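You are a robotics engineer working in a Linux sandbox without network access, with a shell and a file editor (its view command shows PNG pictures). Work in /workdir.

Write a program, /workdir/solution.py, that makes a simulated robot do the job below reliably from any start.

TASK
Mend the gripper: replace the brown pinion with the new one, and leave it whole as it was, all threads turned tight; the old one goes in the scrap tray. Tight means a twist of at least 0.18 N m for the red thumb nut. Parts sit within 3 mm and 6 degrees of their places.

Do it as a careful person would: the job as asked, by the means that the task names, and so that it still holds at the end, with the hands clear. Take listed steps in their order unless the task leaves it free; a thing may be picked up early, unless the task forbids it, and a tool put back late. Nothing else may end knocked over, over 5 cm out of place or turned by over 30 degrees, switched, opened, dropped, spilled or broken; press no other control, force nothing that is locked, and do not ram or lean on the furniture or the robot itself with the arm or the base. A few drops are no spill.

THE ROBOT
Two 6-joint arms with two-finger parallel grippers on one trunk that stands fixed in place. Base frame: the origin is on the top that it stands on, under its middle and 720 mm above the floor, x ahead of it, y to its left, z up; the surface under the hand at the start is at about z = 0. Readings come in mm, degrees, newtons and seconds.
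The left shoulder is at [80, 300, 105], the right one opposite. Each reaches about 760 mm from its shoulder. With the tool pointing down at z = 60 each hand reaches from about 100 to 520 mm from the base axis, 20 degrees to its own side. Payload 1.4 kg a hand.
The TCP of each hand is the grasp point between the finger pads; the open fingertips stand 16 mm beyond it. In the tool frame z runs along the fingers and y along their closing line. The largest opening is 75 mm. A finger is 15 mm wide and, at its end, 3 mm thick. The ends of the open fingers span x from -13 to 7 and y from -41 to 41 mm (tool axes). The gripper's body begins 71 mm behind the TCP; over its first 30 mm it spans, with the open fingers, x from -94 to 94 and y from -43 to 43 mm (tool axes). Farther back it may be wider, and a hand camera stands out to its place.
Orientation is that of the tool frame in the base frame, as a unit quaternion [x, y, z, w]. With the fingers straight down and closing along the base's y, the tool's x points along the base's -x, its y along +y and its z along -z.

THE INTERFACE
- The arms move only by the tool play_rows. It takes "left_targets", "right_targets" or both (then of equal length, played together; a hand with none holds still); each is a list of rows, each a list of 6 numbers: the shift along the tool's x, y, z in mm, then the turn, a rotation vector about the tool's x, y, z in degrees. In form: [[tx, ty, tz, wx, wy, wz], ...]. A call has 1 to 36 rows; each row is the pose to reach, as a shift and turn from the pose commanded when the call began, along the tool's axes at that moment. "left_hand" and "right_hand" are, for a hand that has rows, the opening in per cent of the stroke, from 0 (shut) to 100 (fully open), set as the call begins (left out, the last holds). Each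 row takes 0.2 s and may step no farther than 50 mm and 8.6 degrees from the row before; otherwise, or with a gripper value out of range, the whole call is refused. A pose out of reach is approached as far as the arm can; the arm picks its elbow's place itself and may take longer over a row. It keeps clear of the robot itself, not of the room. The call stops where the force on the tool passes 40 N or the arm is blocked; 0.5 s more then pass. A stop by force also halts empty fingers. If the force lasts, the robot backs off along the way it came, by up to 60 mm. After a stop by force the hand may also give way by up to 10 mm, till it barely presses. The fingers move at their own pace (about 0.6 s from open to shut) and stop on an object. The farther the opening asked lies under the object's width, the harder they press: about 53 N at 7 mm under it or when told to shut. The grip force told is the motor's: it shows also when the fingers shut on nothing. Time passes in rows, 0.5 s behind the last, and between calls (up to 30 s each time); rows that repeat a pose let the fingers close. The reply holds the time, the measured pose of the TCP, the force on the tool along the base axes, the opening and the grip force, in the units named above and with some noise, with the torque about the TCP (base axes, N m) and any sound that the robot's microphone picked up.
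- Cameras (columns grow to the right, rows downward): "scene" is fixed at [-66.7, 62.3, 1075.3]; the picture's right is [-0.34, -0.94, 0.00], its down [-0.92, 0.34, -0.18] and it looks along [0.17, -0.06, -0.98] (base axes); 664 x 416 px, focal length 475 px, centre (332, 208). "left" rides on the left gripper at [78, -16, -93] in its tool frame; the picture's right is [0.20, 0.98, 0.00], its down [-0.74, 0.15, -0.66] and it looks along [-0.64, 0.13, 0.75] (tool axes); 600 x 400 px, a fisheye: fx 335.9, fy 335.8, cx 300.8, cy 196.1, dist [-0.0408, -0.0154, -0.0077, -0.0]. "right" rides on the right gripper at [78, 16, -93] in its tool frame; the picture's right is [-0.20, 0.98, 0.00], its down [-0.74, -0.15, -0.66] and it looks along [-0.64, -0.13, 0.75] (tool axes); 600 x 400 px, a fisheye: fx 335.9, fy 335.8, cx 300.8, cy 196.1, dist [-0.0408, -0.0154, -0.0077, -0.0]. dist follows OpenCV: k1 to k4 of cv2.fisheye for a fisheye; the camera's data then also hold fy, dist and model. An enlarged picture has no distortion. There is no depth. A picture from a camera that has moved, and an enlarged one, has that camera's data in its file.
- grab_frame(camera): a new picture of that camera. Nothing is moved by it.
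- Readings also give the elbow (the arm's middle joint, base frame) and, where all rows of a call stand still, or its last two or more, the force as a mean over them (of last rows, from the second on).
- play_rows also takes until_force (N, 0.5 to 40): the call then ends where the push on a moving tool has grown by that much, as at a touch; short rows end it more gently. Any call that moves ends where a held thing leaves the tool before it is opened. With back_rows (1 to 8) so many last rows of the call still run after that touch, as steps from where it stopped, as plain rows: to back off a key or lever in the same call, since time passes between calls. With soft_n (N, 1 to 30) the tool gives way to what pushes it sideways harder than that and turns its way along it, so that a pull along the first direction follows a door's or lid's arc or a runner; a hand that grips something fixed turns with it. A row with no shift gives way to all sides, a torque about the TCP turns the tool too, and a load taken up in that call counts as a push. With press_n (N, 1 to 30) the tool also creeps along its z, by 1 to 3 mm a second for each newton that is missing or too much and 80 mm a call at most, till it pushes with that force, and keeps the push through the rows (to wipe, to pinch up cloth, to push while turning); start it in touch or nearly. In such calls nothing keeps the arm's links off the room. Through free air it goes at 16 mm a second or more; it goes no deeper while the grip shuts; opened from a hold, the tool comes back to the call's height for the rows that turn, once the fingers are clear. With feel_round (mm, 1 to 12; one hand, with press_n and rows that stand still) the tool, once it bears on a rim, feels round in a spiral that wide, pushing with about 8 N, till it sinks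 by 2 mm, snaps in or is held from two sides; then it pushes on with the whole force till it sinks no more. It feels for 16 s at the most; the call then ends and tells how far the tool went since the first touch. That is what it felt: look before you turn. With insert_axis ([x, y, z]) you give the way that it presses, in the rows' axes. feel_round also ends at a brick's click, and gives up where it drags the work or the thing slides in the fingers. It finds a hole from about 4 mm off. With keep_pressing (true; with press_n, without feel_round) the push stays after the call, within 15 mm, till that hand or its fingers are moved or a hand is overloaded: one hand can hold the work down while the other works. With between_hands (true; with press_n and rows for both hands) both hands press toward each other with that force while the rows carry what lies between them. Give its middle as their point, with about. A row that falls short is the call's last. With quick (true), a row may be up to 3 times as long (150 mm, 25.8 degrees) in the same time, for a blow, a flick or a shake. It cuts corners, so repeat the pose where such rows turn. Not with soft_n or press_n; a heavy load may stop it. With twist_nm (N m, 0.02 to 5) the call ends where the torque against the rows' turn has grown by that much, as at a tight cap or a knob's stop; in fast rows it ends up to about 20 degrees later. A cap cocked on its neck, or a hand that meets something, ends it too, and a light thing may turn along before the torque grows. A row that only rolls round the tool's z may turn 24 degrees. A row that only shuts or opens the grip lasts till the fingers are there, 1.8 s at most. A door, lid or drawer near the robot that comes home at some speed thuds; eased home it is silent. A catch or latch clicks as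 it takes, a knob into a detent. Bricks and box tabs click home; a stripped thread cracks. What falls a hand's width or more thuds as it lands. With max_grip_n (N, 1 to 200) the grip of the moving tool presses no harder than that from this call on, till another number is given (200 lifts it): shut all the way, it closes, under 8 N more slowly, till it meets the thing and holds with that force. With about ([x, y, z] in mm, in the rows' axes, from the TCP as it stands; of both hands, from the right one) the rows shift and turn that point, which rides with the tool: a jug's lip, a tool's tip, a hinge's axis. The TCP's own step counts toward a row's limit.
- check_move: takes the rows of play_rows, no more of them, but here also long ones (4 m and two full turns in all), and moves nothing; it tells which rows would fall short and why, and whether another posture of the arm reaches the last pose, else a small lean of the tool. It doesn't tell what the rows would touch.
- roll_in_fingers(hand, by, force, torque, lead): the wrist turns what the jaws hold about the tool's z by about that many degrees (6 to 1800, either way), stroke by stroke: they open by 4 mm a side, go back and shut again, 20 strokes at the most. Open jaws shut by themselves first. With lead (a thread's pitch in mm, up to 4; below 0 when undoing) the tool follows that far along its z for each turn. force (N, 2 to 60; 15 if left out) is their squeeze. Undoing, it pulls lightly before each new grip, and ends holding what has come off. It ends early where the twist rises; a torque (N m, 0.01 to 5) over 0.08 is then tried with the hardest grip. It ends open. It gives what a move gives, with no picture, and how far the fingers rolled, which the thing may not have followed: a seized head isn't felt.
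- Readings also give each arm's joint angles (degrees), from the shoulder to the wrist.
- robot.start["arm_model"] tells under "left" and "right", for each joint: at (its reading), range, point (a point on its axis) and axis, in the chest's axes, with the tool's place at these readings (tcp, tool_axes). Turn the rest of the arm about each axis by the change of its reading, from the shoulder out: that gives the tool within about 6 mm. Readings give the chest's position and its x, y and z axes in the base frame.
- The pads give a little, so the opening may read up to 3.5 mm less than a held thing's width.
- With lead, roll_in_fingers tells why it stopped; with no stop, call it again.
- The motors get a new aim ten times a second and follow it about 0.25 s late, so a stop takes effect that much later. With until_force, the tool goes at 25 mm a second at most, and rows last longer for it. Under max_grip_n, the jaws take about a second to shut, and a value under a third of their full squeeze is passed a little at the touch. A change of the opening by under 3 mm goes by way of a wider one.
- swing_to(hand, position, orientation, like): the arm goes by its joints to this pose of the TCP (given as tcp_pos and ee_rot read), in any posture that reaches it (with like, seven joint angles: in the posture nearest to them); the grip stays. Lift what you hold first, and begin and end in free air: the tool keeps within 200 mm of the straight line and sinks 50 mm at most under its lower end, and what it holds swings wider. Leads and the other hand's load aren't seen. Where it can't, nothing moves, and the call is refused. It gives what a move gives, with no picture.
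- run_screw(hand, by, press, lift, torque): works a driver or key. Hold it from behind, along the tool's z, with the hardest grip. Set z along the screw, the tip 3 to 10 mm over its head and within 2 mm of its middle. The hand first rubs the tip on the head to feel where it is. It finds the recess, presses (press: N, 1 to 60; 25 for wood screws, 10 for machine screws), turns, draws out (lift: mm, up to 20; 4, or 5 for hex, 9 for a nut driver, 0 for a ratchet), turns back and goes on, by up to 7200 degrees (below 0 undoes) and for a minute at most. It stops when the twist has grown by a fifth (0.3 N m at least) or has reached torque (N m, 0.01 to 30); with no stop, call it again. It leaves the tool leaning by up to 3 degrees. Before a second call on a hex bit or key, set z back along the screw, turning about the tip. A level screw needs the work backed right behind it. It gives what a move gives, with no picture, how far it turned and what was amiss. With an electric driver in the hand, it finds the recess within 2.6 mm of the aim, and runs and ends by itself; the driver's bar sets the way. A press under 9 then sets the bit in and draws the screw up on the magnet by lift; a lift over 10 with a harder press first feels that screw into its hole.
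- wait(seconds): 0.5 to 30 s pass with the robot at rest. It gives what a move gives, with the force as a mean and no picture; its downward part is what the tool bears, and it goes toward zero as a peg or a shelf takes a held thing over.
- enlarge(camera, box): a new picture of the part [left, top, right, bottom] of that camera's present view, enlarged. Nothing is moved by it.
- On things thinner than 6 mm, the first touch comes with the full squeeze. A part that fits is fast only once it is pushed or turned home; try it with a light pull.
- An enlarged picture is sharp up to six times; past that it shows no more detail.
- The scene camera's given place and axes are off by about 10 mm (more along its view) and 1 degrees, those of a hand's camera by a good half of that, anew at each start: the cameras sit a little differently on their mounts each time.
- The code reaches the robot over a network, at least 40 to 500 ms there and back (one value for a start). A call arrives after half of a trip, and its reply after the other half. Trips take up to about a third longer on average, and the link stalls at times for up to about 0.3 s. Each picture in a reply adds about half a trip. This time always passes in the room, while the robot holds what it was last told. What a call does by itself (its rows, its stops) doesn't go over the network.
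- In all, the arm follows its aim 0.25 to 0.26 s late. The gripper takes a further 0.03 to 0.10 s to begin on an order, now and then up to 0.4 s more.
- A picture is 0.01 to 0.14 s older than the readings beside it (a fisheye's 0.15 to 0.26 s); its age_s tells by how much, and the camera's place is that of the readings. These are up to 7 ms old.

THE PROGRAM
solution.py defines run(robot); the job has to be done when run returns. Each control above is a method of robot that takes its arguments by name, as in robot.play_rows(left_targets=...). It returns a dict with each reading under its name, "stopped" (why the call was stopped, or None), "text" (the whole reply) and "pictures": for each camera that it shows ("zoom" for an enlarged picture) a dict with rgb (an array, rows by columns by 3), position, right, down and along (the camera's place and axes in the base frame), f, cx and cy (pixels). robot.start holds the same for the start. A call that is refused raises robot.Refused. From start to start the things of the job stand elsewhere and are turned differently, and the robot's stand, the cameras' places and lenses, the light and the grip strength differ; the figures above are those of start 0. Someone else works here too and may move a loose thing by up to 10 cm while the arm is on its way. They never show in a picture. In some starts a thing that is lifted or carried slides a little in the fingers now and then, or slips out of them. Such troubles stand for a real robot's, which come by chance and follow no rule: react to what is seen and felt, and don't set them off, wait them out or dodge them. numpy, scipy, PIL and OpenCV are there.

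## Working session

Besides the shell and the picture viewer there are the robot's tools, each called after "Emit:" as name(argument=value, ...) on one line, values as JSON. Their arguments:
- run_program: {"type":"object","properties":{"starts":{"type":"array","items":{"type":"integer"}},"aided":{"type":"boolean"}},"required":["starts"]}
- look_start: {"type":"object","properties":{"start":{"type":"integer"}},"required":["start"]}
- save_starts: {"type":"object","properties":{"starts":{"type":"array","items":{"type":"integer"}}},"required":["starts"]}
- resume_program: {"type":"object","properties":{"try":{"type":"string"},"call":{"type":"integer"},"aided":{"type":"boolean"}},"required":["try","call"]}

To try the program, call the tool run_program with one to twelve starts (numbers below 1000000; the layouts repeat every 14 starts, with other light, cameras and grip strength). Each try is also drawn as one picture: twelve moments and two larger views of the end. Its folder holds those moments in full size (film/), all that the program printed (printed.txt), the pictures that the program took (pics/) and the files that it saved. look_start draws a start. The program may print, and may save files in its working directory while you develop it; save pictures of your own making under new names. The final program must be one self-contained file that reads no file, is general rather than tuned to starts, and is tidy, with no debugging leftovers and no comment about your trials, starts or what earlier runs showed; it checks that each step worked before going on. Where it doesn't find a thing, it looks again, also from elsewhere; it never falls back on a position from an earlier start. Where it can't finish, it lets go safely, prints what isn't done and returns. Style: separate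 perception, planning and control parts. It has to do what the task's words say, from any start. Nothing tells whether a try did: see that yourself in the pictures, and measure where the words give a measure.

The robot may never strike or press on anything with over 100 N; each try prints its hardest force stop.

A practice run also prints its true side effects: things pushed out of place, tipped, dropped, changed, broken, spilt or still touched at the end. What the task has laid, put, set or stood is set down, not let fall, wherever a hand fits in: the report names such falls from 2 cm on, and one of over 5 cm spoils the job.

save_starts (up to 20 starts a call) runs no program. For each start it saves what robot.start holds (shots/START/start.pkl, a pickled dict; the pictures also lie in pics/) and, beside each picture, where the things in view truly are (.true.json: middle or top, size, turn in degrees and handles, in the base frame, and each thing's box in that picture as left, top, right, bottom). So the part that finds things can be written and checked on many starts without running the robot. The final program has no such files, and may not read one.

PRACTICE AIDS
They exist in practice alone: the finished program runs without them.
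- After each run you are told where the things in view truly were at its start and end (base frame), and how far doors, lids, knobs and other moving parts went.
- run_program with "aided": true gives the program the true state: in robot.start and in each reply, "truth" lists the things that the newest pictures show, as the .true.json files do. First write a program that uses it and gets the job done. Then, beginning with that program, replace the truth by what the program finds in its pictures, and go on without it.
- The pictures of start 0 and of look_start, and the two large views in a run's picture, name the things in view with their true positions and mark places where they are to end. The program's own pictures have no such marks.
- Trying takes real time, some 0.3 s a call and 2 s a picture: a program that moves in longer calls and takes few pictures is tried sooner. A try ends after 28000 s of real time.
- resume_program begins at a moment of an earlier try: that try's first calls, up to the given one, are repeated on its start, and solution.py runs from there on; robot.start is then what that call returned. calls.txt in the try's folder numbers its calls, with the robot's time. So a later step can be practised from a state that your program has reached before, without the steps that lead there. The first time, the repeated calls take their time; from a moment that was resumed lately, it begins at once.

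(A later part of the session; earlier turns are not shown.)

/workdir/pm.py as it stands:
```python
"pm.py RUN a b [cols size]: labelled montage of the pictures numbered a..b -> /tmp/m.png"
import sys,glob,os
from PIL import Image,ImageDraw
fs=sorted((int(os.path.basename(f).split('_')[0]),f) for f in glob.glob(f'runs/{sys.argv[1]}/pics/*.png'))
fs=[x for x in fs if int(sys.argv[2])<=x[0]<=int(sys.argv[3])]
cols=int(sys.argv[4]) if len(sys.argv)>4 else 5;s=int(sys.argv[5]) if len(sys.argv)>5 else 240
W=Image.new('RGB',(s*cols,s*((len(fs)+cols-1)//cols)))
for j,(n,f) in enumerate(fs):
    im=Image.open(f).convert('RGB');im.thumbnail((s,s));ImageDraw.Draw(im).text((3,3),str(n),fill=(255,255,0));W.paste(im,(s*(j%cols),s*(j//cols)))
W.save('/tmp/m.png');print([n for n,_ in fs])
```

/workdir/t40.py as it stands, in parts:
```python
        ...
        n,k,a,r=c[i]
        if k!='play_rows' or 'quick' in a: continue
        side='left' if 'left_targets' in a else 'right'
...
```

View /tmp/m.png

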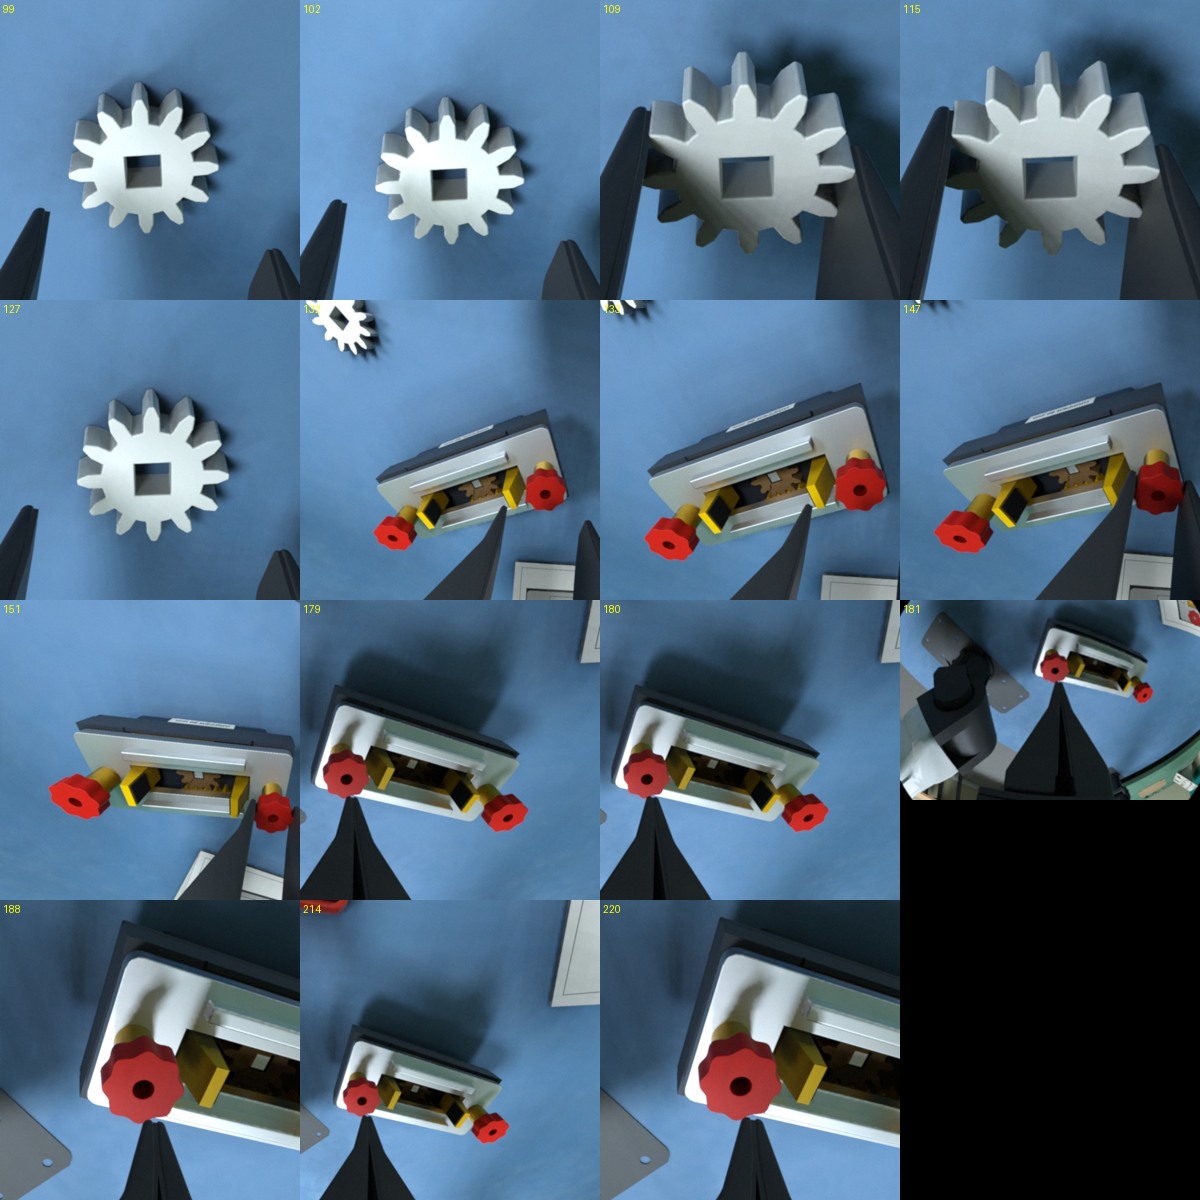

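```bash
cd /workdir && cat harness.py | head -80; cat bench2.py; grep -n "press\|hold\|track\|DRAG" runs/034_start110/log.txt | head -50 | cut -c1-220
```

```text
import os; os.environ["OPENBLAS_NUM_THREADS"]="1"
import sys,pickle,time
sys.path.insert(0,'/workdir/src')
import numpy as np
np.set_printoptions(precision=2,suppress=True,linewidth=200)
def note(*a):
    with open('log.txt','a') as f: print(*a,file=f)
class Rec:
    """records every call (for offline study) and counts them"""
    def __init__(s,robot,n=0): s._r=robot;s.start=robot.start;s.Refused=robot.Refused;s.n=n;s.last=robot.start;s.truth=robot.start.get('truth');s.seen={}
    def __getattr__(s,k):
        if k.startswith('_'): raise AttributeError(k)
        f=getattr(s._r,k)
        def g(**a):
            s.n+=1
            r=f(**a);s.last=r if 'time' in r else s.last
            if 'truth' in r: s.truth=r['truth']
            ex=[x for x in r['text'].split('\n') if not x.startswith(('stops so far','left_','right_','chest','left joints','right joints','time:','taken')) and 'of its own' not in x]
            if ex or r.get('stopped'): note('   #%d'%s.n,k,r.get('stopped'),ex)
            with open('calls.pkl','ab') as fh: pickle.dump((s.n,k,a,{x:y for x,y in r.items() if x!='pictures'}),fh)
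            return r
        return g
    def __getstate__(s): return {'n':s.n}
    def __setstate__(s,d): s.__dict__.update(d)
def thing(truth,name): return [t for t in truth if t['name']==name]
def tstr(truth,names=('gripper body','red thumb nut')):
    return '; '.join("%s %.0f,%.0f,%.0f y%.0f%s"%(t['name'].split()[-1][:4],*t['centre'],t['yaw'],' t%s'%t['tilt'] if t['tilt'] else '') for t in truth or [] if (t['name'] in names if names else 'centre' in t and t['name']!='leaflet'))
def save(name,obj): pickle.dump(obj,open(name+'.pkl','wb'))
def keep(view,**k):
    view._slopes={};view._edge_maps={}
    with open('views.pkl','ab') as fh: pickle.dump(dict(view=view,**k),fh)
def readall(p):
    out=[]
    with open(p,'rb') as f:
        while True:
            try:
                out.append(pickle.load(f))
                if isinstance(out[-1],dict) and 'view' in out[-1]: out[-1]["view"].forget()
            except EOFError: return out
T0=time.time()
def trace(eye,view,label,items=(),expected=None,**k):
    from a_geometry import six,inverse
    a=eye.arm
    for shape,fit in items:
        note('  #%d %s s%.2f n%d'%(a.robot.n,label,fit.score,fit.count),'' if expected is None else six(inverse(expected)@a.camera@fit.placed))
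    import copy;v=copy.copy(view);v.forget()
    if 'sight' in k: k={}
    with open('views.pkl','ab') as fh: pickle.dump(dict(view=v,kind=label,n=a.robot.n,items=[(s,f.placed) for s,f in items],camera=a.camera,mount=a.calibration.mount(),w=a.opening,side=a.side,joints=a.joints,truth=a.robot.truth),fh)
def checkpoint(job,label):
    r=job.robot
    note('== #%d t%.0f real%.0f cpu%.0f mem%.0f'%(r.n,r.last.get('time',0),time.time()-T0,time.process_time(),__import__('resource').getrusage(0).ru_maxrss/1e3),label,'|',tstr(r.truth,None))
    for s in [s for h in job.handlers.values() for s in h.sights]: s.view.forget()
    for h in job.handlers.values():
        if hasattr(h.eye,'view'): h.eye.view.forget()
    with open('st%d.pkl'%r.n,'wb') as fh: KindPickler(fh).dump(job)
KINDS=('BODY','TRAY','NUT','COVER','JAW','NEW_PINION','OLD_PINION')
class KindPickler(pickle.Pickler):
    def persistent_id(s,o):
        import b_parts
        if isinstance(o,b_parts.Kind): return [k for k in KINDS if getattr(b_parts,k) is o][0]
        if isinstance(o,Rec): return ('robot',o.n)
def restore_job(robot,path):
    import b_parts
    rec=Rec(robot)
    class U(pickle.Unpickler):
        def persistent_load(s,k):
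            if isinstance(k,tuple): rec.n=k[1];return rec
            return getattr(b_parts,k)
    return U(open('/workdir/runs/'+path,'rb')).load()
import cv2 as _cv2; _cv2.setNumThreads(1)
def start_number(): return int(os.getcwd().rsplit('start',1)[1])
def inject(plan):
    """practice only: open the fingers on the way. plan: {(part name, 'out'|'in'): (share of the way, lift, turn about tool x, about tool y)}"""
    import k_job as K
    plain=K.Handler.travel
    def travel(self,goal,opening=None):
        part,arm=self.site.held,self.arm
        key=(part.name,'in' if self.site.old.done else 'out') if part else None
        if key not in plan or goal is None: return plain(self,goal,opening)
        share,lift,rx,ry=plan.pop(key)
import sys; sys.path.insert(0,'/workdir')
from harness import *
from k_job import *
def run(robot):
    job=Job(Rec(robot));site=job.site
    job.prepare(site.body);job.make_room(site.body)
    checkpoint(job,'ready')
    h=job.main;arm=h.arm
    nuts=sorted(site.nuts,key=lambda n:arm.chain.radius(site.pose_of(n)[:3,3]))
    for k in (0,3,4,0):
        s=Screwer(h,nuts[0]);s.surround()
        note('radius',arm.chain.radius(s.axis));note('LOOSEN')
        s.loosen()
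        if k: s.run(k/8)
        note('HEADING',k)
        s.screw_down(5)
    note('LOOSEN')
    job.work if 0 else None
94:  #76 track s0.84 n931 [-0.16  0.02 -0.12 -0.01  0.15 -0.05]
103:   hold [ 0.19 -0.64 -0.2   0.06 -0.21 -0.  ]
104:   press 11 twist -0.17 j6 lead 2.01 [-4.1  5.8 21.7] [0.29, -0.3, -0.14] [-0.48  3.05  2.29  0.4  -0.3 ] body 204,189,31 y-80; nut 194,246,69 y-69; nut 214,132,69 y-80
105:   press 22 twist -0.18 j6 lead 2.18 [-3.6  4.2 23.7] [0.44, -0.31, -0.15] [-0.52  2.95  2.09  0.38 -0.34] body 204,189,31 y-80; nut 194,246,69 y-58; nut 214,132,69 y-80
106:  #88 track s0.81 n832 [-3.81  0.17 -1.33  0.3   0.25 -0.03]
107:   press 34 twist -0.13 j6 lead 2.23 [-0.8  4.1 25.1] [0.36, -0.11, -0.1] [-0.36  2.72  1.59  0.47 -0.29] body 204,189,31 y-80; nut 194,246,69 y-46; nut 214,132,69 y-80
108:   press 45 twist -0.14 j6 lead 2.33 [ 0.5  4.  26.2] [0.47, 0.23, -0.11] [-0.21  2.51  1.04  0.64 -0.05] body 204,189,31 y-80; nut 194,246,69 y-35; nut 214,132,69 y-80
109:  #91 track s0.80 n740 [ 0.58 -0.19  0.85 -0.24  0.15 -0.11]
111:  #94 track s0.80 n716 [ 2.53 -0.22  0.52 -0.06 -0.25  0.05]
112:   hold [-0.1   0.16  0.66 -0.05  0.19  0.  ]
113:   press -4 twist 0.05 j6 lead -0.10 [-2.8  9.5 21. ] [0.05, 0.23, 0.09] [ 0.03  0.71  1.89  0.16 -0.41] body 204,189,31 y-80; nut 194,246,69 y-38; nut 214,132,69 y-80
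114:   press -7 twist 0.09 j6 lead -0.09 [-4.3  9.8 21.8] [-0.08, -0.36, 0.13] [-0.06  0.77  1.98 -0.02 -0.41] body 204,189,31 y-80; nut 194,246,69 y-41; nut 214,132,69 y-80
115:  #100 track s0.81 n761 [-0.94  1.37 -0.84  0.76  0.13 -0.18]
116:   press -19 twist 0.09 j6 lead 0.47 [-3.3  9.  21.1] [0.0, -0.18, 0.13] [-0.14  0.83  2.11  0.11 -0.3 ] body 204,189,31 y-80; nut 194,246,69 y-54; nut 214,132,69 y-80
117:   press -31 twist 0.10 j6 lead 0.69 [-2.8  9.6 21.3] [-0.27, -0.08, 0.14] [-0.38  0.83  2.34  0.31 -0.35] body 204,189,31 y-80; nut 194,246,69 y-65; nut 214,132,69 y-80
118:  #103 track s0.84 n742 [-0.39 -0.11 -0.47  0.04 -0.22  0.08]
119:   press -43 twist 0.11 j6 lead 0.70 [-2.6  8.7 20.2] [-0.03, 0.08, 0.15] [-0.6   0.98  2.38  0.33 -0.24] body 204,189,31 y-80; nut 194,246,69 y-77; nut 214,132,69 y-80
120:   press -55 twist 0.17 j6 lead 0.76 [-3.5  9.1 20.2] [-0.16, -0.14, 0.21] [-0.75  1.14  2.51  0.5  -0.41] body 204,189,31 y-80; nut 194,246,69 y-89; nut 214,132,69 y-80
121:  #106 track s0.78 n500 [-0.32 -1.02  0.04 -0.34  0.1  -0.07]
122:   press -58 twist 0.17 j6 lead 0.48 [-3.6  8.5 20.8] [0.36, -0.14, 0.21] [-0.76  1.09  2.6   0.51 -0.38] body 204,189,31 y-80; nut 194,246,69 y-92; nut 214,132,69 y-80
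123:   press -62 twist 0.25 j6 lead 0.14 [-2.4 11.4 20.7] [-0.12, 0.18, 0.29] [-0.81  1.33  2.66  0.4  -0.31] body 204,189,31 y-80; nut 194,246,69 y-95; nut 214,132,69 y-80
124:  #109 track s0.80 n608 [-0.6   0.39 -0.26  0.    0.02 -0.06]
125:   press -66 twist 0.28 j6 lead -0.11 [-1.4  8.6 21. ] [0.08, 0.27, 0.32] [-0.74  1.44  2.61  0.42 -0.19] body 204,189,31 y-80; nut 194,246,69 y-98; nut 214,132,69 y-80
126:   press -69 twist 0.30 j6 lead -0.18 [-2.2  8.8 20.8] [0.1, 0.08, 0.34] [-0.81  1.42  2.58  0.51 -0.11] body 204,189,31 y-80; nut 194,246,69 y-102; nut 214,132,69 y-80
127:  #112 track s0.80 n679 [-0.18 -0.03  0.15 -0.03  0.07 -0.12]
128:   press -72 twist 0.37 j6 lead -0.61 [-2.4 11.8 20.6] [-0.11, 0.25, 0.41] [-0.77  1.54  2.82  0.47 -0.2 ] body 204,189,31 y-80; nut 194,246,69 y-105; nut 214,132,69 y-80
129:   press -76 twist 0.41 j6 lead -0.74 [-1.5 10.  20. ] [-0.18, 0.26, 0.45] [-0.89  1.69  2.57  0.47 -0.01] body 204,189,31 y-80; nut 194,246,69 y-108; nut 214,132,69 y-80
134:  #121 track s0.85 n911 [-0.08  0.02 -0.04  0.01  0.08 -0.02]
140:  #125 track s0.84 n914 [-0.14 -0.01  0.02  0.03  0.02 -0.01]
149:   hold [ 0.8   0.54  0.47  0.   -0.13 -0.  ]
150:   press 11 twist -0.36 j6 lead 3.66 [-3.3  6.3 20.7] [0.24, 0.13, -0.32] [-0.8   2.57  1.7   0.45 -0.09] body 204,189,31 y-80; nut 194,246,69 y-99; nut 214,132,69 y-80
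151:   press 22 twist -0.21 j6 lead 2.93 [-1.7  6.5 23.7] [0.09, -0.08, -0.17] [-0.66  2.49  1.7   0.47 -0.11] body 204,189,31 y-80; nut 194,246,69 y-87; nut 214,132,69 y-80
152:  #137 track s0.80 n837 [-3.62  0.12 -1.68  0.21  0.2   0.23]
153:   press 34 twist -0.17 j6 lead 2.84 [-1.2  4.  25.3] [0.35, -0.17, -0.13] [-0.54  2.32  1.5   0.45 -0.19] body 204,189,31 y-80; nut 194,246,69 y-75; nut 214,132,69 y-80
154:   press 45 twist -0.15 j6 lead 2.47 [-0.5  5.9 26. ] [0.03, 0.01, -0.11] [-0.48  2.36  1.44  0.35  0.01] body 204,189,31 y-80; nut 194,246,69 y-63; nut 214,132,69 y-80
155:  #140 track s0.81 n732 [ 0.25  0.03  0.48 -0.11  0.15 -0.07]
156:   hold [-0.12  1.77 -0.59  0.2   0.21 -0.  ]
159:  #149 track s0.83 n698 [ 3.07  0.22  1.51  0.09 -0.44  0.06]
160:   hold [-1.32 -1.01  0.43  0.    0.11  0.  ]
161:   press -4 twist 0.11 j6 lead -0.38 [-2.4  7.8 21.5] [0.08, -0.11, 0.15] [ 0.18  0.8   2.    0.08 -0.52] body 204,189,31 y-80; nut 194,246,69 y66; nut 214,132,69 y-80
162:   press -7 twist 0.04 j6 lead -0.32 [-2.7  6.4 20.7] [0.34, 0.18, 0.08] [ 0.22  0.79  1.94  0.26 -0.49] body 204,189,31 y-80; nut 194,246,69 y63; nut 214,132,69 y-80
163:  #156 track s0.84 n761 [-1.1   0.95 -1.75  0.61  0.28 -0.03]
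164:   press -19 twist 0.02 j6 lead -0.16 [-2.3 10.1 20.6] [-0.13, 0.09, 0.06] [ 0.23  0.94  2.19  0.06 -0.33] body 204,189,31 y-80; nut 194,246,69 y51; nut 214,132,69 y-80
165:   press -31 twist 0.10 j6 lead 0.70 [-3.7  8.  20.3] [0.09, -0.15, 0.14] [ 0.09  0.92  2.21  0.22 -0.33] body 204,189,31 y-80; nut 194,246,69 y38; nut 214,132,69 y-80
166:  #159 track s0.84 n744 [-0.42 -0.65  0.02 -0.06 -0.23  0.11]
167:   press -43 twist 0.07 j6 lead 0.75 [-1.9  8.2 19.7] [0.21, 0.07, 0.11] [-0.07  1.01  2.3   0.37 -0.23] body 204,189,31 y-80; nut 194,246,69 y27; nut 214,132,69 y-80
168:   press -55 twist 0.08 j6 lead 1.25 [-3.6  8.8 20.7] [-0.21, -0.2, 0.12] [-0.17  1.26  2.56  0.36 -0.36] body 204,189,31 y-80; nut 194,246,69 y14; nut 214,132,69 y-80
169:  #162 track s0.78 n621 [-0.53 -0.4  -0.28 -0.25  0.13 -0.02]
170:   press -67 twist 0.07 j6 lead 1.17 [-2.7  9.4 20.7] [0.1, 0.1, 0.11] [-0.25  1.28  2.63  0.26 -0.01] body 204,189,31 y-80; nut 194,246,69 y2; nut 214,131,69 y-80
171:   press -79 twist 0.05 j6 lead 1.17 [-2.5 10.9 22.8] [-0.26, 0.03, 0.09] [-0.12  1.36  2.93  0.41 -0.24] body 204,189,31 y-80; nut 194,246,69 y-10; nut 214,131,69 y-80
```

```bash
cd /workdir && cat src/i_handling.py
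```

```text
from h_looking import *  # DEV


# =============================================================================
# Control: picking, placing and fitting
# =============================================================================

class Handler:
    """What one hand can do with the parts."""

    HOVER = 35.0
    RESTING = np.array([-75.0, -15, 78, 84, 62, 90])
    NUDGES = ((0, 0), (0, 0), (0.8, 0), (-0.8, 0), (0, 0.8), (0, -0.8))

    def __init__(self, arm, site):
        self.arm, self.site = arm, site
        self.eye, self.planner = Eye(arm, site), Planner(arm, site)
        self.sights = []
        self.calibrated = False

    def survey(self):
        """Lift the hand from where it starts and look over its side of the bench."""
        arm = self.arm
        x, y, z = arm.tool[:3, 3] - 70 * arm.chain.outward(arm.tool[:3, 3])
        arm.move(hand_at(x, y, z + 12, heading_of(arm.tool)))
        self.sights = self.eye.sweep()

    def calibrate(self, thing):
        """Learn the errors of arm and camera from the fingers, and from a thing seen from several sides."""
        arm, eye = self.arm, self.eye
        views, misses, fingers_known = [(0, 170), (0, 125), (-55, 130), (55, 130)], 0, False
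        again = False
        while views:
            joints = self.planner.viewpoint(thing, *views[0])
            if joints is not None:
                self.travel(joints)
                if not fingers_known and eye.check_fingers(arm.FULL_OPENING):
                    fingers_known = True
                    eye.check_fingers(26)
                    arm.grip(arm.FULL_OPENING)
                again = eye.close_look(thing, 14 if again else 30, again)
                if not again and misses < 4:
                    misses += 1
                    self.search(thing)
                    continue
                self.calibrated |= again and fingers_known
            views.pop(0)
        note('cal', arm.calibration.state, 'friction', arm.friction)  # DEV
        if not self.calibrated:
            raise Setback(f"the {thing.name} and the fingers don't show clearly")

    def travel(self, goal, opening=None):
        """Go over all obstacles to these joint readings."""
        if goal is None:
            raise Setback("a pose was out of reach")
        for stop in self.planner.route(goal, max(self.arm.opening, opening or 0)):
            self.arm.swing(stop, opening=opening)
            opening = None

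    def rise(self, height, step=8.0):
        """Go straight up to this height, as far as the wrist allows without leaning."""
        tool = self.arm.tool
        for lift in np.arange(height - tool[2, 3], 0, -5):
            if self.chain_allows(pose((0, 0, lift)) @ tool):
                return self.arm.move(pose((0, 0, lift)) @ tool, step, free=False)

    def chain_allows(self, tool, margin=2.5):
        return self.arm.chain.within_limits(self.arm.joints_for(tool, self.arm.joints), margin)

    def lift_clear(self, tool, height, radius=np.inf):
        """Go to a tool pose at another height, or as high in any pose; if the robot is in the way, make room first."""
        arm, planner = self.arm, self.planner
        for _ in range(3):
            joints = planner.raised(tool, height, radius)
            if joints is not None and planner.passable(planner.route(joints, arm.opening)):
                return self.travel(joints)
            if planner.passable([planner.shrugged(height)]):
                return arm.swing(planner.shrugged(height))
            position = arm.tool[:3, 3]
            shift = np.clip(np.mean(planner.COMFORT) - arm.chain.radius(position), -50, 50)
            arm.swing(arm.joints_for(pose(shift * arm.chain.outward(position) + (0, 0, 15)) @ arm.tool, arm.joints))
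        raise Setback("the hand can't get clear")

    def go_aloft(self):
        """Leave for the height from which the bench is surveyed."""
        x, y, z = self.arm.tool[:3, 3]
        if z < 220:
            self.lift_clear(hand_at(x, y, 0, self.arm.chain.bearing((x, y))), 230, 190)

    def retire(self):
        """Get the arm out of the other one's way."""
        if np.abs(self.arm.joints - self.RESTING).max() > 5:
            self.go_aloft()
            self.arm.swing(np.array([self.arm.joints[0], *self.eye.HIGH_UP]))
            self.arm.swing(np.array([self.RESTING[0], *self.eye.HIGH_UP]))
            self.arm.swing(self.RESTING)

    def look_down_on(self, thing, turn=0, height=150):
        """Go to where the camera has a thing's place before it, if the arm can."""
        joints = self.planner.viewpoint(thing, turn, height + thing.pose[2, 3])
        if joints is not None:
            self.travel(joints, None if self.site.held else 65)
        return joints is not None

    def outlooks(self, thing):
        """Yields sights: from here, then from over a thing's last place, then from all round."""
        eye = self.eye
        yield [eye.whole()]
        for turn, height in ((0, 190), (70, 170), (-70, 170)):
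            if thing.pose is not None and self.look_down_on(thing, turn, height):
                yield [eye.whole()]
        for stance, bearings in ((eye.HIGH_UP, (35, 0, -35, -70, -105, -140)),
                                 (eye.OTHER_WAY, (-70, -35, 0, 35, 70, 95))):
            self.go_aloft()
            sights = eye.sweep(stance, bearings)
            self.site.map_bench(sights, 0 if self.calibrated else self.site.DOUBT)
            yield sights

    def search(self, thing):
        """Find a thing that isn't where it was: standing, or, if it is a part, lying anyhow."""
        site, last, checked = self.site, thing.pose, []
        for sights in self.outlooks(thing):
            found = site.spot(thing, sights)
            if found is not None and (thing.seat is None or last is None):
                thing.pose = found
                site.home = None if thing is site.body else site.home
                return
            places = [found]
            if thing.seat is not None and last is not None:
                places += [Traces(site, thing, sight.view, sight.camera, sight.screen).place(last, 260)
                           for sight in sights]
            for place in places:
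                if place is not None and sum(distance(place, other) < 25 for other in checked) < 2:
                    thing.pose = place
                    if self.look_down_on(thing, 60 * (len(checked) % 2)):
                        if self.eye.close_look(thing, 30):
                            return
                    elif place is found and site.spot(thing, sights, self.eye.SURE - 0.05) is not None:
                        return
                    thing.pose = last
                    checked.append(place)
        raise Setback(f"the {thing.name} is nowhere to be seen")

    def approach(self, thing, plan):
        """Hover over the tool pose that plan() gives on a thing with an opening, and see the thing from there."""
        for _ in range(5):
            grip, opening = plan()
            before = thing.pose
            self.travel(self.planner.hover(thing.pose @ grip, self.HOVER), opening)
            if not self.eye.close_look(thing):
                self.search(thing)
            elif distance(before, thing.pose) < 10 and angle_between(before, thing.pose) < 24:
                return
        raise Setback(f"the {thing.name} can't be pinned down")

    def choose_grip(self, part):
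        """Settle the grip with which the hand takes a part out of the gripper, or puts it in."""
        body, opening = self.site.body, part.kind.opening
        options = [(0.2 * rank * (part.kind is JAW), body.pose @ part.seat @ grip, opening, grip)
                   for rank, grip in enumerate(part.kind.grips)]
        grip = self.planner.choose(options, self.HOVER, body)
        if grip is None:
            raise Setback(f"the {part.name}'s seat is out of reach")
        part.grip = grip
        return grip

    def approach_seat(self, part):
        """Hover over a part in the gripper, ready to grip it."""
        self.approach(self.site.body, lambda: (part.seat @ self.choose_grip(part), part.kind.opening))

    def close_on(self, part, tool, width):
        """From the hover, grip a part where it has that width."""
        arm, before, near = self.arm, self.arm.opening, tool @ flat(z=-15)
        arm.move(near, 10)
        if arm.gap_to(near) > 10:
            raise Setback(f"something is in the way to the {part.name}")
        arm.settle(near, across=0.9, height=2, turn=0.8, tries=3)
        arm.move(tool, 4, free=False)
        if arm.gap_to(tool) > 4:    # the fingertips may have met the ground
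            tool = pose((0, 0, 2)) @ tool
            arm.move(near, 5, free=False)
            arm.move(tool, 4, free=False)
            if arm.gap_to(tool) > 5:
                raise Setback(f"the fingers don't get round the {part.name}")
        arm.settle(tool, across=1.6, height=0.9, turn=1.5, tries=2)
        note('   close_on', difference(tool, arm.tool))  # DEV
        if not arm.shut_on(width):
            missed = arm.opening
            arm.grip(before)
            raise Setback(f"the fingers shut to {missed:.0f} mm on the {part.name}")

    def take(self, part):
        """The part now goes with the hand."""
        part.in_hand = inverse(self.arm.tool) @ self.site.pose_of(part)
        part.pose, part.fitted, part.width = None, None, self.arm.opening

    def check_held(self, part):
        if not (self.arm.holds(part.width) and self.eye.measure_held(part)):
            raise Setback(f"the {part.name} doesn't sit right in the fingers")

    def holds_well(self, part):
        """Whether the part sits in the fingers so that it can go into the gripper."""
        for grip in (part.grip, *part.kind.grips):
            tool = self.site.body.pose @ part.seat @ grip
            for turn in part.kind.turns:
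                in_hand = part.in_hand @ flat(yaw=turn)
                if (angle_between(in_hand, inverse(grip)) < 11 and np.linalg.norm(six(in_hand @ grip)[:3]) < 7
                        and self.planner.reachable(tool, self.HOVER, part.kind.opening)):
                    part.in_hand = in_hand
                    return True
        return False

    def pull_out(self, part):
        """Lift a part out of the gripper."""
        site, arm = self.site, self.arm
        self.approach_seat(part)
        if not self.eye.measure_fitted(part):
            part.fitted = part.seat
        self.close_on(part, site.pose_of(part) @ part.grip, part.kind.width)
        self.take(part)
        start = arm.tool
        for lift in np.arange(5, part.kind.catches[0] + 9, 5):
            arm.move(pose((0, 0, lift)) @ start, 2.5, free=False)
        self.check_held(part)

    def pick_up(self, part, wanted=None):
        """Lift a loose part: by the wanted grip if it stands free for that, else by any."""
        arm, body, kind, choice = self.arm, self.site.body, part.kind, None

        def plan():
            nonlocal choice
            grip = None if wanted is None else self.planner.usual_grip(part, wanted, self.HOVER)
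            choice = grip, kind.width, kind.opening
            if grip is None:
                spare = min(kind.spare, 11)
                options = [(cost, part.pose @ grip, width + spare, (grip, width, width + spare))
                           for cost, grip, width in self.planner.grips_for(part, spare)]
                choice = self.planner.choose(options, self.HOVER, part)
            if choice is None:
                raise OutOfReach(f"the {part.name} is out of reach")
            note('   pick', part.name, 'tilt %.0f lean %.0f slant %.0f width %.0f' % (tilt_of(part.pose), tilt_of(part.pose @ choice[0] @ DOWN), tilt_of(choice[0] @ DOWN), choice[1]), choice[0][:3, 3])  # DEV
            return choice[0], choice[2]

        self.approach(part, plan)
        self.close_on(part, part.pose @ choice[0], choice[1])
        start, lay, stood = arm.tool, part.pose, body.pose
        self.take(part)
        arm.move(pose((0, 0, 8)) @ start @ flat(z=-12), 6, free=False)
        if distance(lay, stood) < 75 and self.eye.track_body() and body.pose[2, 3] > stood[2, 3] + 4:
            arm.move(start, 2, free=False)
            body.pose, part.pose, part.in_hand = stood, lay, None
            raise Setback(f"the whole gripper comes along with the {part.name}")
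        self.check_held(part)

    def shift_body(self, plan):
        """Lift the whole gripper a little by its cover and stand it in the pose that plan() gives, if any."""
        arm, body, cover = self.arm, self.site.body, self.site.cover
        self.approach_seat(cover)
        place = plan()
        if place is None:
            return
        self.close_on(cover, body.pose @ cover.seat @ cover.grip, cover.kind.width)
        arm.shut_on(cover.kind.width, 60)
        start, in_hand = arm.tool, inverse(arm.tool) @ body.pose
        goal = levelled(place) @ inverse(levelled(body.pose)) @ start
        try:
            for lift in range(4, 27, 4):    # the arm sags under the weight
                arm.move(pose((0, 0, lift)) @ start, 2, free=False)
                if arm.tool[2, 3] - start[2, 3] > 5:
                    break
            arm.move(pose((0, 0, lift)) @ goal, 3, free=False)
            note('   shift', lift, difference(goal, arm.tool), arm.force, tstr(arm.robot.truth))  # DEV
            arm.move(pose((0, 0, 4)) @ goal, 2, free=False)
            arm.move(goal, 1.5, free=False)
        finally:
            body.pose = levelled(arm.tool @ in_hand)
        self.let_go(cover, 12)
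        if not self.eye.close_look(body, 40):
            self.search(body)

    def touch_down(self, tool):
        """From the hover, lower what is held till it bears; False if it meets something too early."""
        arm = self.arm
        doubt = min(3 * arm.calibration.height_doubt(arm.joints), 15)
        slack = 2.4 * max(arm.chain.radius(tool[:3, 3]) / 280, 1)     # by which the hand may trail in free air
        arm.move(pose((0, 0, 10 + doubt)) @ tool, 6)
        if arm.gap_to(pose((0, 0, 10 + doubt)) @ tool) > 10:
            return False
        arm.settle(pose((0, 0, 10 + doubt)) @ tool, across=3, height=2, turn=0.7, tries=2)
        for height in np.arange(3 + doubt, -14 - doubt, -2):
            arm.move(pose((0, 0, height)) @ tool, 2, free=False)
            bearing = arm.tool[2, 3] - tool[2, 3]
            if bearing - height > slack * (1 if bearing < 2.5 else 1.8):
                note('   touch at %.1f doubt %.1f' % (bearing, doubt), arm.force)  # DEV
                return bearing < 5 + doubt
        return False

    def let_go(self, part, margin):
        """Open the fingers by a margin and back off; the caller says where the part now is."""
        arm = self.arm
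        arm.grip(min(arm.opening + margin, arm.FULL_OPENING))
        part.in_hand = None
        start = arm.tool
        for gap in (7, 18):
            if self.chain_allows(start @ flat(z=-gap), 1.3):
                arm.move(start @ flat(z=-gap), 4)
        hover = self.planner.hover(start, self.HOVER)
        arm.swing(self.planner.shrugged(start[2, 3] + self.HOVER) if hover is None else hover)

    def put_down(self, part, shared=False):
        """Stand the held part on a free spot of the bench; with shared, on one that both hands reach."""
        refused = []
        while len(refused) < 3:
            place = self.planner.parking(part, refused, shared)
            self.travel(self.planner.hover(place @ self.planner.stance(part) @ inverse(part.in_hand), 22))
            self.check_held(part)
            tool = place @ self.planner.stance(part) @ inverse(part.in_hand)
            if self.touch_down(tool):
                part.pose = self.arm.tool @ part.in_hand
                part.pose[2, 3] -= apply(part.pose, part.shape.corners)[:, 2].min()
                self.let_go(part, 14)
                if not self.eye.close_look(part):
                    self.search(part)
                return
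            refused.append(place)
            self.rise(tool[2, 3] + 40)
        raise Setback(f"the {part.name} finds no footing")

    def scrap(self, part):
        """Lay the held part in the tray."""
        tray, grip = self.site.tray, None

        def plan():
            nonlocal grip
            grips = [(0.3 * abs(lean) + 0.2 * abs(shift), flat(shift, 0, TRAY_FLOOR + 17) @ hand_at(0, 0, 0, yaw, lean))
                     for lean in (0, 10, -10, 20, 30) for shift in (0, 20, -20) for yaw in range(0, 360, 30)]
            options = [(cost, tray.pose @ other, 44, other) for cost, other in grips]
            grip = self.planner.choose(options, self.HOVER + 15, tray)
            if grip is None:
                raise OutOfReach("the tray is out of reach")
            return pose((0, 0, 15)) @ grip, None

        self.approach(tray, plan)
        self.check_held(part)
        tool = tray.pose @ grip
        tool[2, 3] += TRAY_FLOOR - apply(tool @ part.in_hand, part.shape.corners)[:, 2].min()
        if not self.touch_down(tool):
            raise Setback("the tray's floor isn't where it should be")
        part.pose = flat(z=TRAY_FLOOR) @ levelled(self.arm.tool @ part.in_hand)
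        self.let_go(part, 8)
        self.rise(70)
        if not (self.eye.close_look(part) and self.site.in_tray(part.pose[:3, 3], -12)):
            raise Setback(f"the {part.name} doesn't show in the tray")

    def watch(self, part):
        """One picture of both the gripper and the part that is to go in."""
        if not self.eye.track_body():
            raise Setback("the gripper isn't where it was")
        if not self.eye.measure_held(part, fresh=False):
            raise Setback(f"the {part.name} doesn't sit right in the fingers")

    def sink(self, tool):
        """Go down to the pose; whether the hand got there."""
        self.arm.move(tool, 1.2, free=False)
        note('   sink', difference(tool, self.arm.tool), self.arm.force, tstr(self.arm.robot.truth, ('gripper body', 'new pinion', 'yellow jaw', 'slotted cover', 'red thumb nut')))  # DEV
        return self.arm.tool[2, 3] - tool[2, 3]

    def over_seat(self, part, seat, height, nudge=(0, 0)):
        """The tool's pose that has the held part at a height over a seat in the gripper."""
        return self.site.body.pose @ flat(*nudge, height) @ seat @ inverse(part.in_hand)

    def feel_stud(self, nut, seat, foot):
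        """Set the held nut on its stud with the rim round its hole; the height of its foot there."""
        arm, catch = self.arm, nut.kind.catches[0]
        arm.shut_on(nut.width, 60)
        arm.move(self.over_seat(nut, seat, catch + 5), 3)
        self.watch(nut)
        aside = 5.3 * (inverse(self.site.body.pose) @ arm.tool)[:2, 1]
        arm.settle(self.over_seat(nut, seat, catch + 4, aside), foot, across=0.7, height=1, turn=0.8, tries=4)
        for height in np.arange(catch + 1, catch - 8, -1.3):
            if self.sink(self.over_seat(nut, seat, height, aside)) > 2.8:
                return apply(arm.tool, foot)[2]
        raise Setback("the stud can't be felt")

    def correct_depth(self, part, seat, height):
        """One picture tells depth poorly: shift the held part along the line of sight to a height known by touch."""
        tool = self.arm.tool
        error = height - (inverse(self.site.body.pose @ seat) @ tool @ part.in_hand)[2, 3]
        sight = part.in_hand[:3, 3] - self.arm.calibration.mount()[:3, 3]
        part.in_hand = pose(sight * np.clip(error, -3, 3) / (tool[2, :3] @ sight)) @ part.in_hand
        note('   depth error %.2f' % error)  # DEV

    def pass_catch(self, part, seat, catch):
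        """Line the held part up over something that it may catch on, and lower it past."""
        arm, foot, depth = self.arm, part.in_hand[:3, 3], min(catch + 2, 4.5)
        felt = self.feel_stud(part, seat, foot) if part.kind is NUT else None
        for nudge in self.NUDGES:
            if felt is None:
                arm.move(self.over_seat(part, seat, catch + 2), 3, free=catch == part.kind.catches[0])
            else:
                arm.move(pose((0, 0, felt + 2.5 - apply(arm.tool, foot)[2])) @ arm.tool, 1.5, free=False)
            self.watch(part)
            if felt is not None:
                self.correct_depth(part, seat, catch + apply(arm.tool, foot)[2] - felt)
            arm.settle(self.over_seat(part, seat, catch + 1.5, nudge), part.in_hand[:3, 3],
                       across=0.35, height=0.8, turn=0.45, tries=6)
            note('   settled', difference(self.over_seat(part, seat, catch + 1.5, nudge), arm.tool, part.in_hand[:3, 3]))  # DEV
            sunk = depth - self.sink(self.over_seat(part, seat, catch - depth, nudge))
            note('   sunk %.2f' % sunk, 'felt %.2f' % (felt - apply(arm.tool, foot)[2]) if felt else '')  # DEV
            if sunk > 1.75 if felt is None else apply(arm.tool, foot)[2] < felt - 1.25:
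                return
            felt = apply(arm.tool, foot)[2] if felt is None else felt
        raise Setback(f"the {part.name} doesn't go in")

    def lower_into(self, part, seat):
        """Carry the held part over its seat, look at the gripper past it, and bring it down."""
        arm, body, catches = self.arm, self.site.body, part.kind.catches
        aside = pose((0, -62 * np.sign(CAMERA_MOUNT[arm.side][1, 3]) * (part.kind is COVER), 0))
        clear = max(catches[0] + 18, self.site.assembly().corners[:, 2].max() + 8 - seat[2, 3])
        self.approach(body, lambda: (inverse(body.pose) @ self.over_seat(part, seat, clear - self.HOVER) @ aside, None))
        self.check_held(part)
        arm.move(self.over_seat(part, seat, catches[0] + 12))
        for catch in catches:
            self.pass_catch(part, seat, catch)
        for height in (*np.arange(catches[-1] - 7, 0, -4), -2):
            if self.sink(self.over_seat(part, seat, height)) > (6 if height > 0 else 3.8):
                raise Setback(f"the {part.name} sticks on its way down")

    def fit_in(self, part):
        """Put the held part in the gripper, let go and see that it sits right."""
        site, seat = self.site, part.seat
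        if part.kind is JAW:
            seat = seat @ flat(np.clip(-0.26 * wrap(yaw_of(site.new.fitted), 30), -0.5, 1))
        self.lower_into(part, seat)
        part.fitted = seat
        self.let_go(part, 7)
        if not (self.eye.track_body(part) and self.eye.measure_fitted(part)):
            raise Setback(f"the {part.name} doesn't show in its seat")
        if not self.sits_right(part):
            raise Setback(f"the {part.name} sits askew")

    @staticmethod
    def sits_right(part):
        off = six(inverse(part.seat) @ part.fitted)
        return np.linalg.norm(off[:2]) < 2.6 and abs(off[2]) < 3 and np.abs(off[3:]).max() < 5

    def get_clear(self):
        """After a setback: let go of what isn't being carried, and back off."""
        arm, held = self.arm, self.site.held
        if held:
            arm.shut_on(held.width)
            if not arm.holds(held.width):
                held.pose, held.in_hand, held = levelled(arm.tool @ held.in_hand), None, None
        if not held and arm.squeeze > 5:
            arm.grip(min(arm.opening + 10, arm.FULL_OPENING))
        start = arm.tool
        if start[2, 3] < 120:
            self.rise(start[2, 3] + 12, 3)
            self.lift_clear(start, max(start[2, 3] + 25, 125 if not held else 0))

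    def find_again(self, part):
        """Find out where a part that isn't held has got to: into its seat, or anywhere else in any pose."""
        site, eye, body = self.site, self.eye, self.site.body
        last, was_in = site.pose_of(part), part.fitted is not None
        if distance(last, body.pose) < 130:
            part.pose, part.fitted = None, part.seat if was_in else None
            self.look_down_on(body, 0, 170)
            if not eye.close_look(body, 25):
                part.fitted = None if was_in else part.seat
                if not eye.close_look(body, 25):
                    found = site.spot(body, [eye.whole()])
                    body.pose = body.pose if found is None else found
            if was_in or distance(last, body.pose @ part.seat) < 15:
                last = body.pose @ part.seat
        part.pose, part.fitted = last, None
        self.look_down_on(part, 0, 125)
        if not eye.close_look(part, 35):
            self.search(part)
        for other in site.nuts if part.kind is NUT else ():     # a nut fits either stud
            if other.fitted is None and distance(part.pose, body.pose @ other.seat) < 6:
                part.seat, other.seat = other.seat, part.seat
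        off = six(part.kind.nearest(inverse(body.pose @ part.seat) @ part.pose, np.eye(4)))
        note('   found', part.name, part.pose[:3, 3], 'tilt %.0f' % tilt_of(part.pose), 'off seat', off, tstr(self.arm.robot.truth, None))  # DEV
        if np.linalg.norm(off[:2]) < 6 and -5 < off[2] < (10 if part.kind is NUT else 4) and np.abs(off[3:5]).max() < 8:
            part.pose, part.fitted = None, part.seat @ unsix(off)
```

```bash
cd /workdir && for s in 116 114 126 122 123; do echo $s; ls runs/035_start$s/pics | grep png | sort -n | sed 's/_zoom.png//; s/.png//' | tr '\n' ' '; echo; done; cat runs/035_start116/printed.txt | head
```

```text
116
000_left 000_right 000_scene 004_right 006_right 009_right 011_right 013_right 016_right 023 028 030 034 038 042 048 049 063 066 082 105 127 142 144 150 162 166 167 181 184 197 214 233 246 248 253 265 269 281 286 297 301 314 319 330 334 343 348 362 367 377 383 384 398 406 409 419 423 424 428 434 440 445 450 463 469 476 480 481 484 492 502 506 512 517 518 521 530 540 545 551 555 556 559 568 573 589 595 600 605 606 610 620 640 657 674 681 684 687 690 693 696 700 703 706 712 715 718 721 724 727 730 733 736 744 745 750 757 762 763 767 777 802 817 834 840 843 846 849 852 856 859 862 865 873 876 879 882 885 888 891 894 897 910 911 912_right 915 918 919 926 933 936 939 942 953 954 957 
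114
000_left 000_right 000_scene 004_right 006_right 009_right 011_right 013_right 016_right 022 027 029 033 036 040 046 055 061 074 079 080 094 098 114 134 152 165 167 173 185 191 192 206 210 225 228 231 232 247 250 267 283 298 308 310 315 327 331 343 348 360 364 374 380 391 394 404 409 420 425 435 443 444 458 466 471 476 477 481 494 500 507 512 513 516 520 530 534 540 545 546 549 554 564 569 574 579 580 583 592 607 613 619 625 626 630 639 647 670 688 706 712 715 718 721 724 727 730 734 737 744 747 750 753 756 759 762 765 768 774 777 781 784 792 793_right 796_right 799 800_right 803_right 806 807_right 810_right 813 814_right 817_right 820 821_right 825_right 828 831 834 835 838 841 844 845 852 859 862 869 876 877_right 881_right 884 885_right 888_right 891 892_right 895_right 898 899_right 902_right 905 906_right 909_right 912 915 918 919 926 933 937 944 952 953_right 956_right 959 960_right 963_right 966 967_right 970_right 973 974_right 977_right 980 981 986 994 999 1000 1004 1012 1034 1048 1061 1067 1070 1074 1077 1080 1083 1086 1089 1092 1098 1101 1104 1107 1110 1113 1116 1119 1123 1129 1137 1138 
126
000_left 000_right 000_scene 004_right 006_right 009_right 011_right 013_right 016_right 025 030 032 036 039 043 055_left 057_left 060_left 062_left 064_left 067_left 076 096 101 102 117 121 137 154 174 184 187 192 204 208 209 223 226 240 255 270 281 283 289 300 305 317 322 334 338 348 354 366 369 382 387 398 404 413 427 428_right 432 433 447 455 458 463 469 470 473 488 494 499 503 504 507 513 522 526 531 535 536 539 549 561 566 571 575 576 579 585 597 603 608 614 615 620 629 652 669 685 691 694 697 701 704 707 710 713 716 722 725 728 731 734 737 740 743 747 754 755 759 765 770 771 775 782 805 820 836 843 846 849 852 856 859 862 865 868 875 878 881 884 887 890 893 896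 899 906 907 
122
000_left 000_right 000_scene 004_right 006_right 009_right 011_right 013_right 016_right 022 026 028 031 035 039 045 046 060 063 079 098 120 134 136 142 154 158 159 173 176 194 197 200 201 215 218 238 241 244 245 260 263 279 298 318 329 331 337 348 352 365 372 386 392 403 408 419 423 432 438 449 455 462 469 470 485 493 496 504 508 509 512 521 527 532 537 538 541 550 564 568 576 580 581 584 593 602 610 618 624 625 628 632 645 650 659 665 666 670 680 703 720 738 746 749 752 755 758 761 764 767 771 778 781 784 787 790 793 796 799 802 810 811 817 823 830 831 835 843 867 883 900 906 909 912 915 918 921 924 927 930 936 939 943 946 949 952 955 958 966 967 
123
000_left 000_right 000_scene 004_right 006_right 009_right 011_right 013_right 016_right 024_left 026_left 029_left 031_left 033_left 036_left 048 053 056 057_left 061 062_left 065 069 073 077 085 088 095 101 115 120 121 134 137 158 159 161_left 164 167 168 181 185 202 219 234 248 250 255 266 270 271 284 287 299 313 327 341 356 370 383 397 408 410 415 426 431 442 447 459 463 474 480 491 494 505 511 522 527 535 541 542 555 562 570 574 575 578 586 592 599 604 605 608 611 619 623 629 633 634 637 647 660 665 670 674 675 679 686 697 703 708 715 716 720 730 752 766 779 792 806 819 832 846 859 872 886 899 912 925 932 935 938 941 945 951 954 957 960 964 970 973 976 979 983 990 993 996 999 1003 1009 1017 1018 1023 1028 1033 1034 1038 1047 1067 1081 1096 1102 1105 1108 1111 1114 1117 1120 1123 1126 1134 1137 1141 1144 1147 1150 1153 1156 1159 1167 1168 1171 1187 
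A thumb nut is turned tight, with a twist of 0.35 N m as read.
A setback while trying to put in the thumb nut: the fingers missed the nut.
A thumb nut is turned tight, with a twist of 0.39 N m as read.
A setback while trying to put the gripper back in its place: the arm stopped (stopped in row 19 (right hand): the held thing left the tool; the commanded pose is now the measured one).
The gripper is mended, and the brown pinion is in the scrap tray.
```

View /workdir/runs/035_start116/film.png

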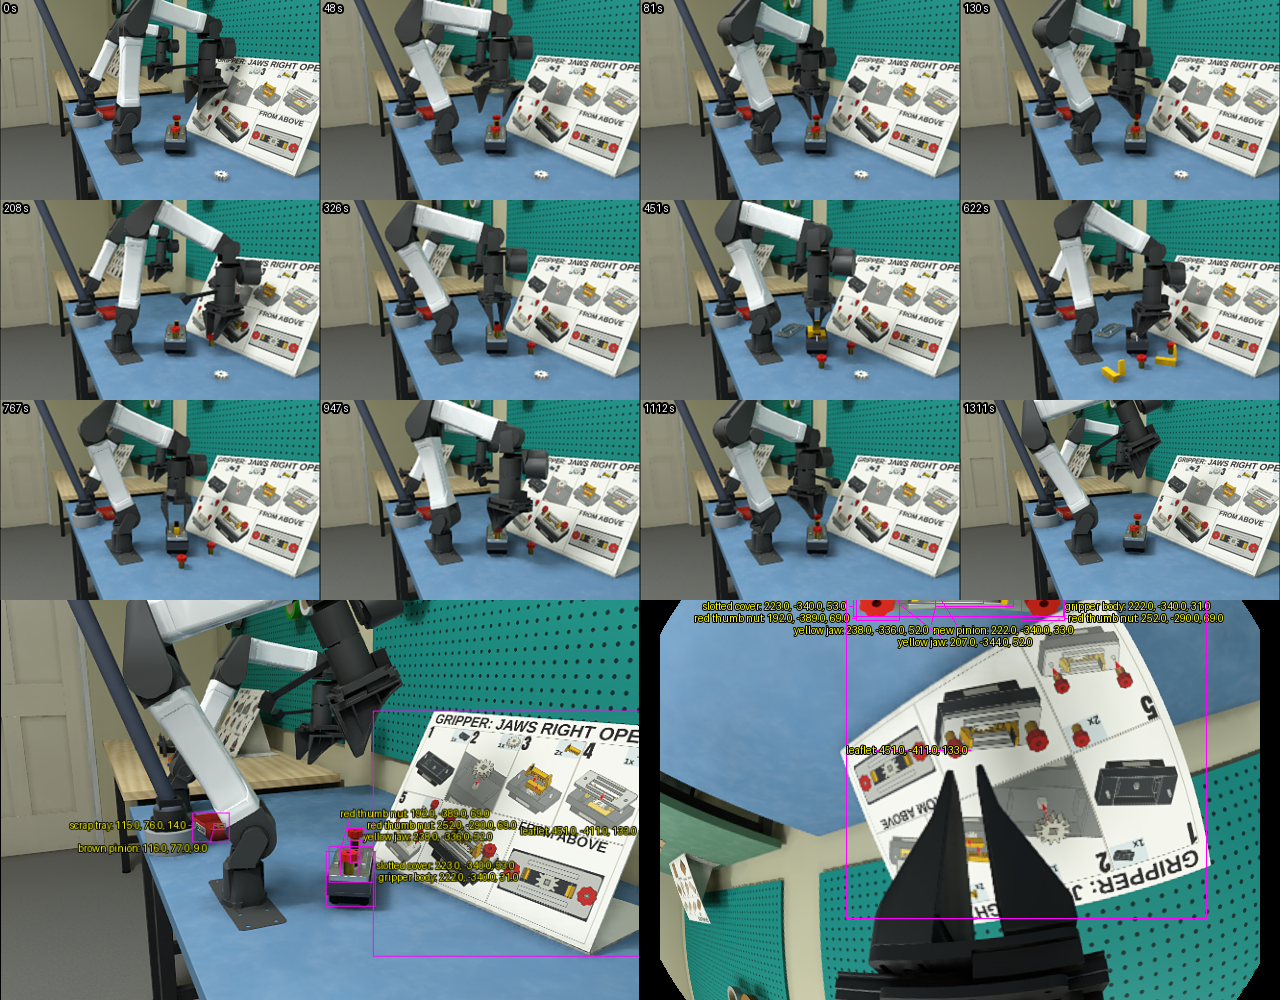

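```bash
cd /workdir && python pm.py 035_start116 859 957 6 200; tail -n 62 runs/035_start116/calls.txt | grep -v check_move | tr '\n' ';' | sed 's/play_rows/p/g; s/ s / /g'
```

```text
[859, 862, 865, 873, 876, 879, 882, 885, 888, 891, 894, 897, 910, 911, 912, 915, 918, 919, 926, 933, 936, 939, 942, 953, 954, 957]
851 1240.3 p;852 1240.4 enlarge;854 1242.1 p;855 1242.2 enlarge;856 1243.0 enlarge;861 1245.5 p;862 1246.9 p;863 1247.0 enlarge;864 1250.1 p;865 1251.0 p;866 1252.4 p;867 1253.8 p;868 1254.8 p;869 1255.8 p;870 1255.8 enlarge;871 1257.7 p;872 1258.6 p;873 1258.7 enlarge;874 1260.4 p;875 1261.3 p;876 1261.4 enlarge;877 1263.1 p;878 1264.1 p;879 1264.2 enlarge;880 1266.0 p;881 1267.3 p;882 1268.7 p;883 1270.7 p;885 1271.9 p;886 1273.1 p;887 1275.8 p;888 1277.0 p;889 1278.0 p;890 1278.1 enlarge;891 1278.9 enlarge;893 1281.9 p;894 1281.9 enlarge;895 1283.9 p;896 1284.9 p;897 1285.9 p;898 1287.5 p;899 1289.3 p;900 1290.7 p;901 1291.9 p;902 1293.5 p;903 1295.5 p;904 1297.7 p;905 1302.5 p;906 1304.1 p;907 1305.7 p;909 1306.8 p;910 1307.8 p;912 1311.3 p;
```

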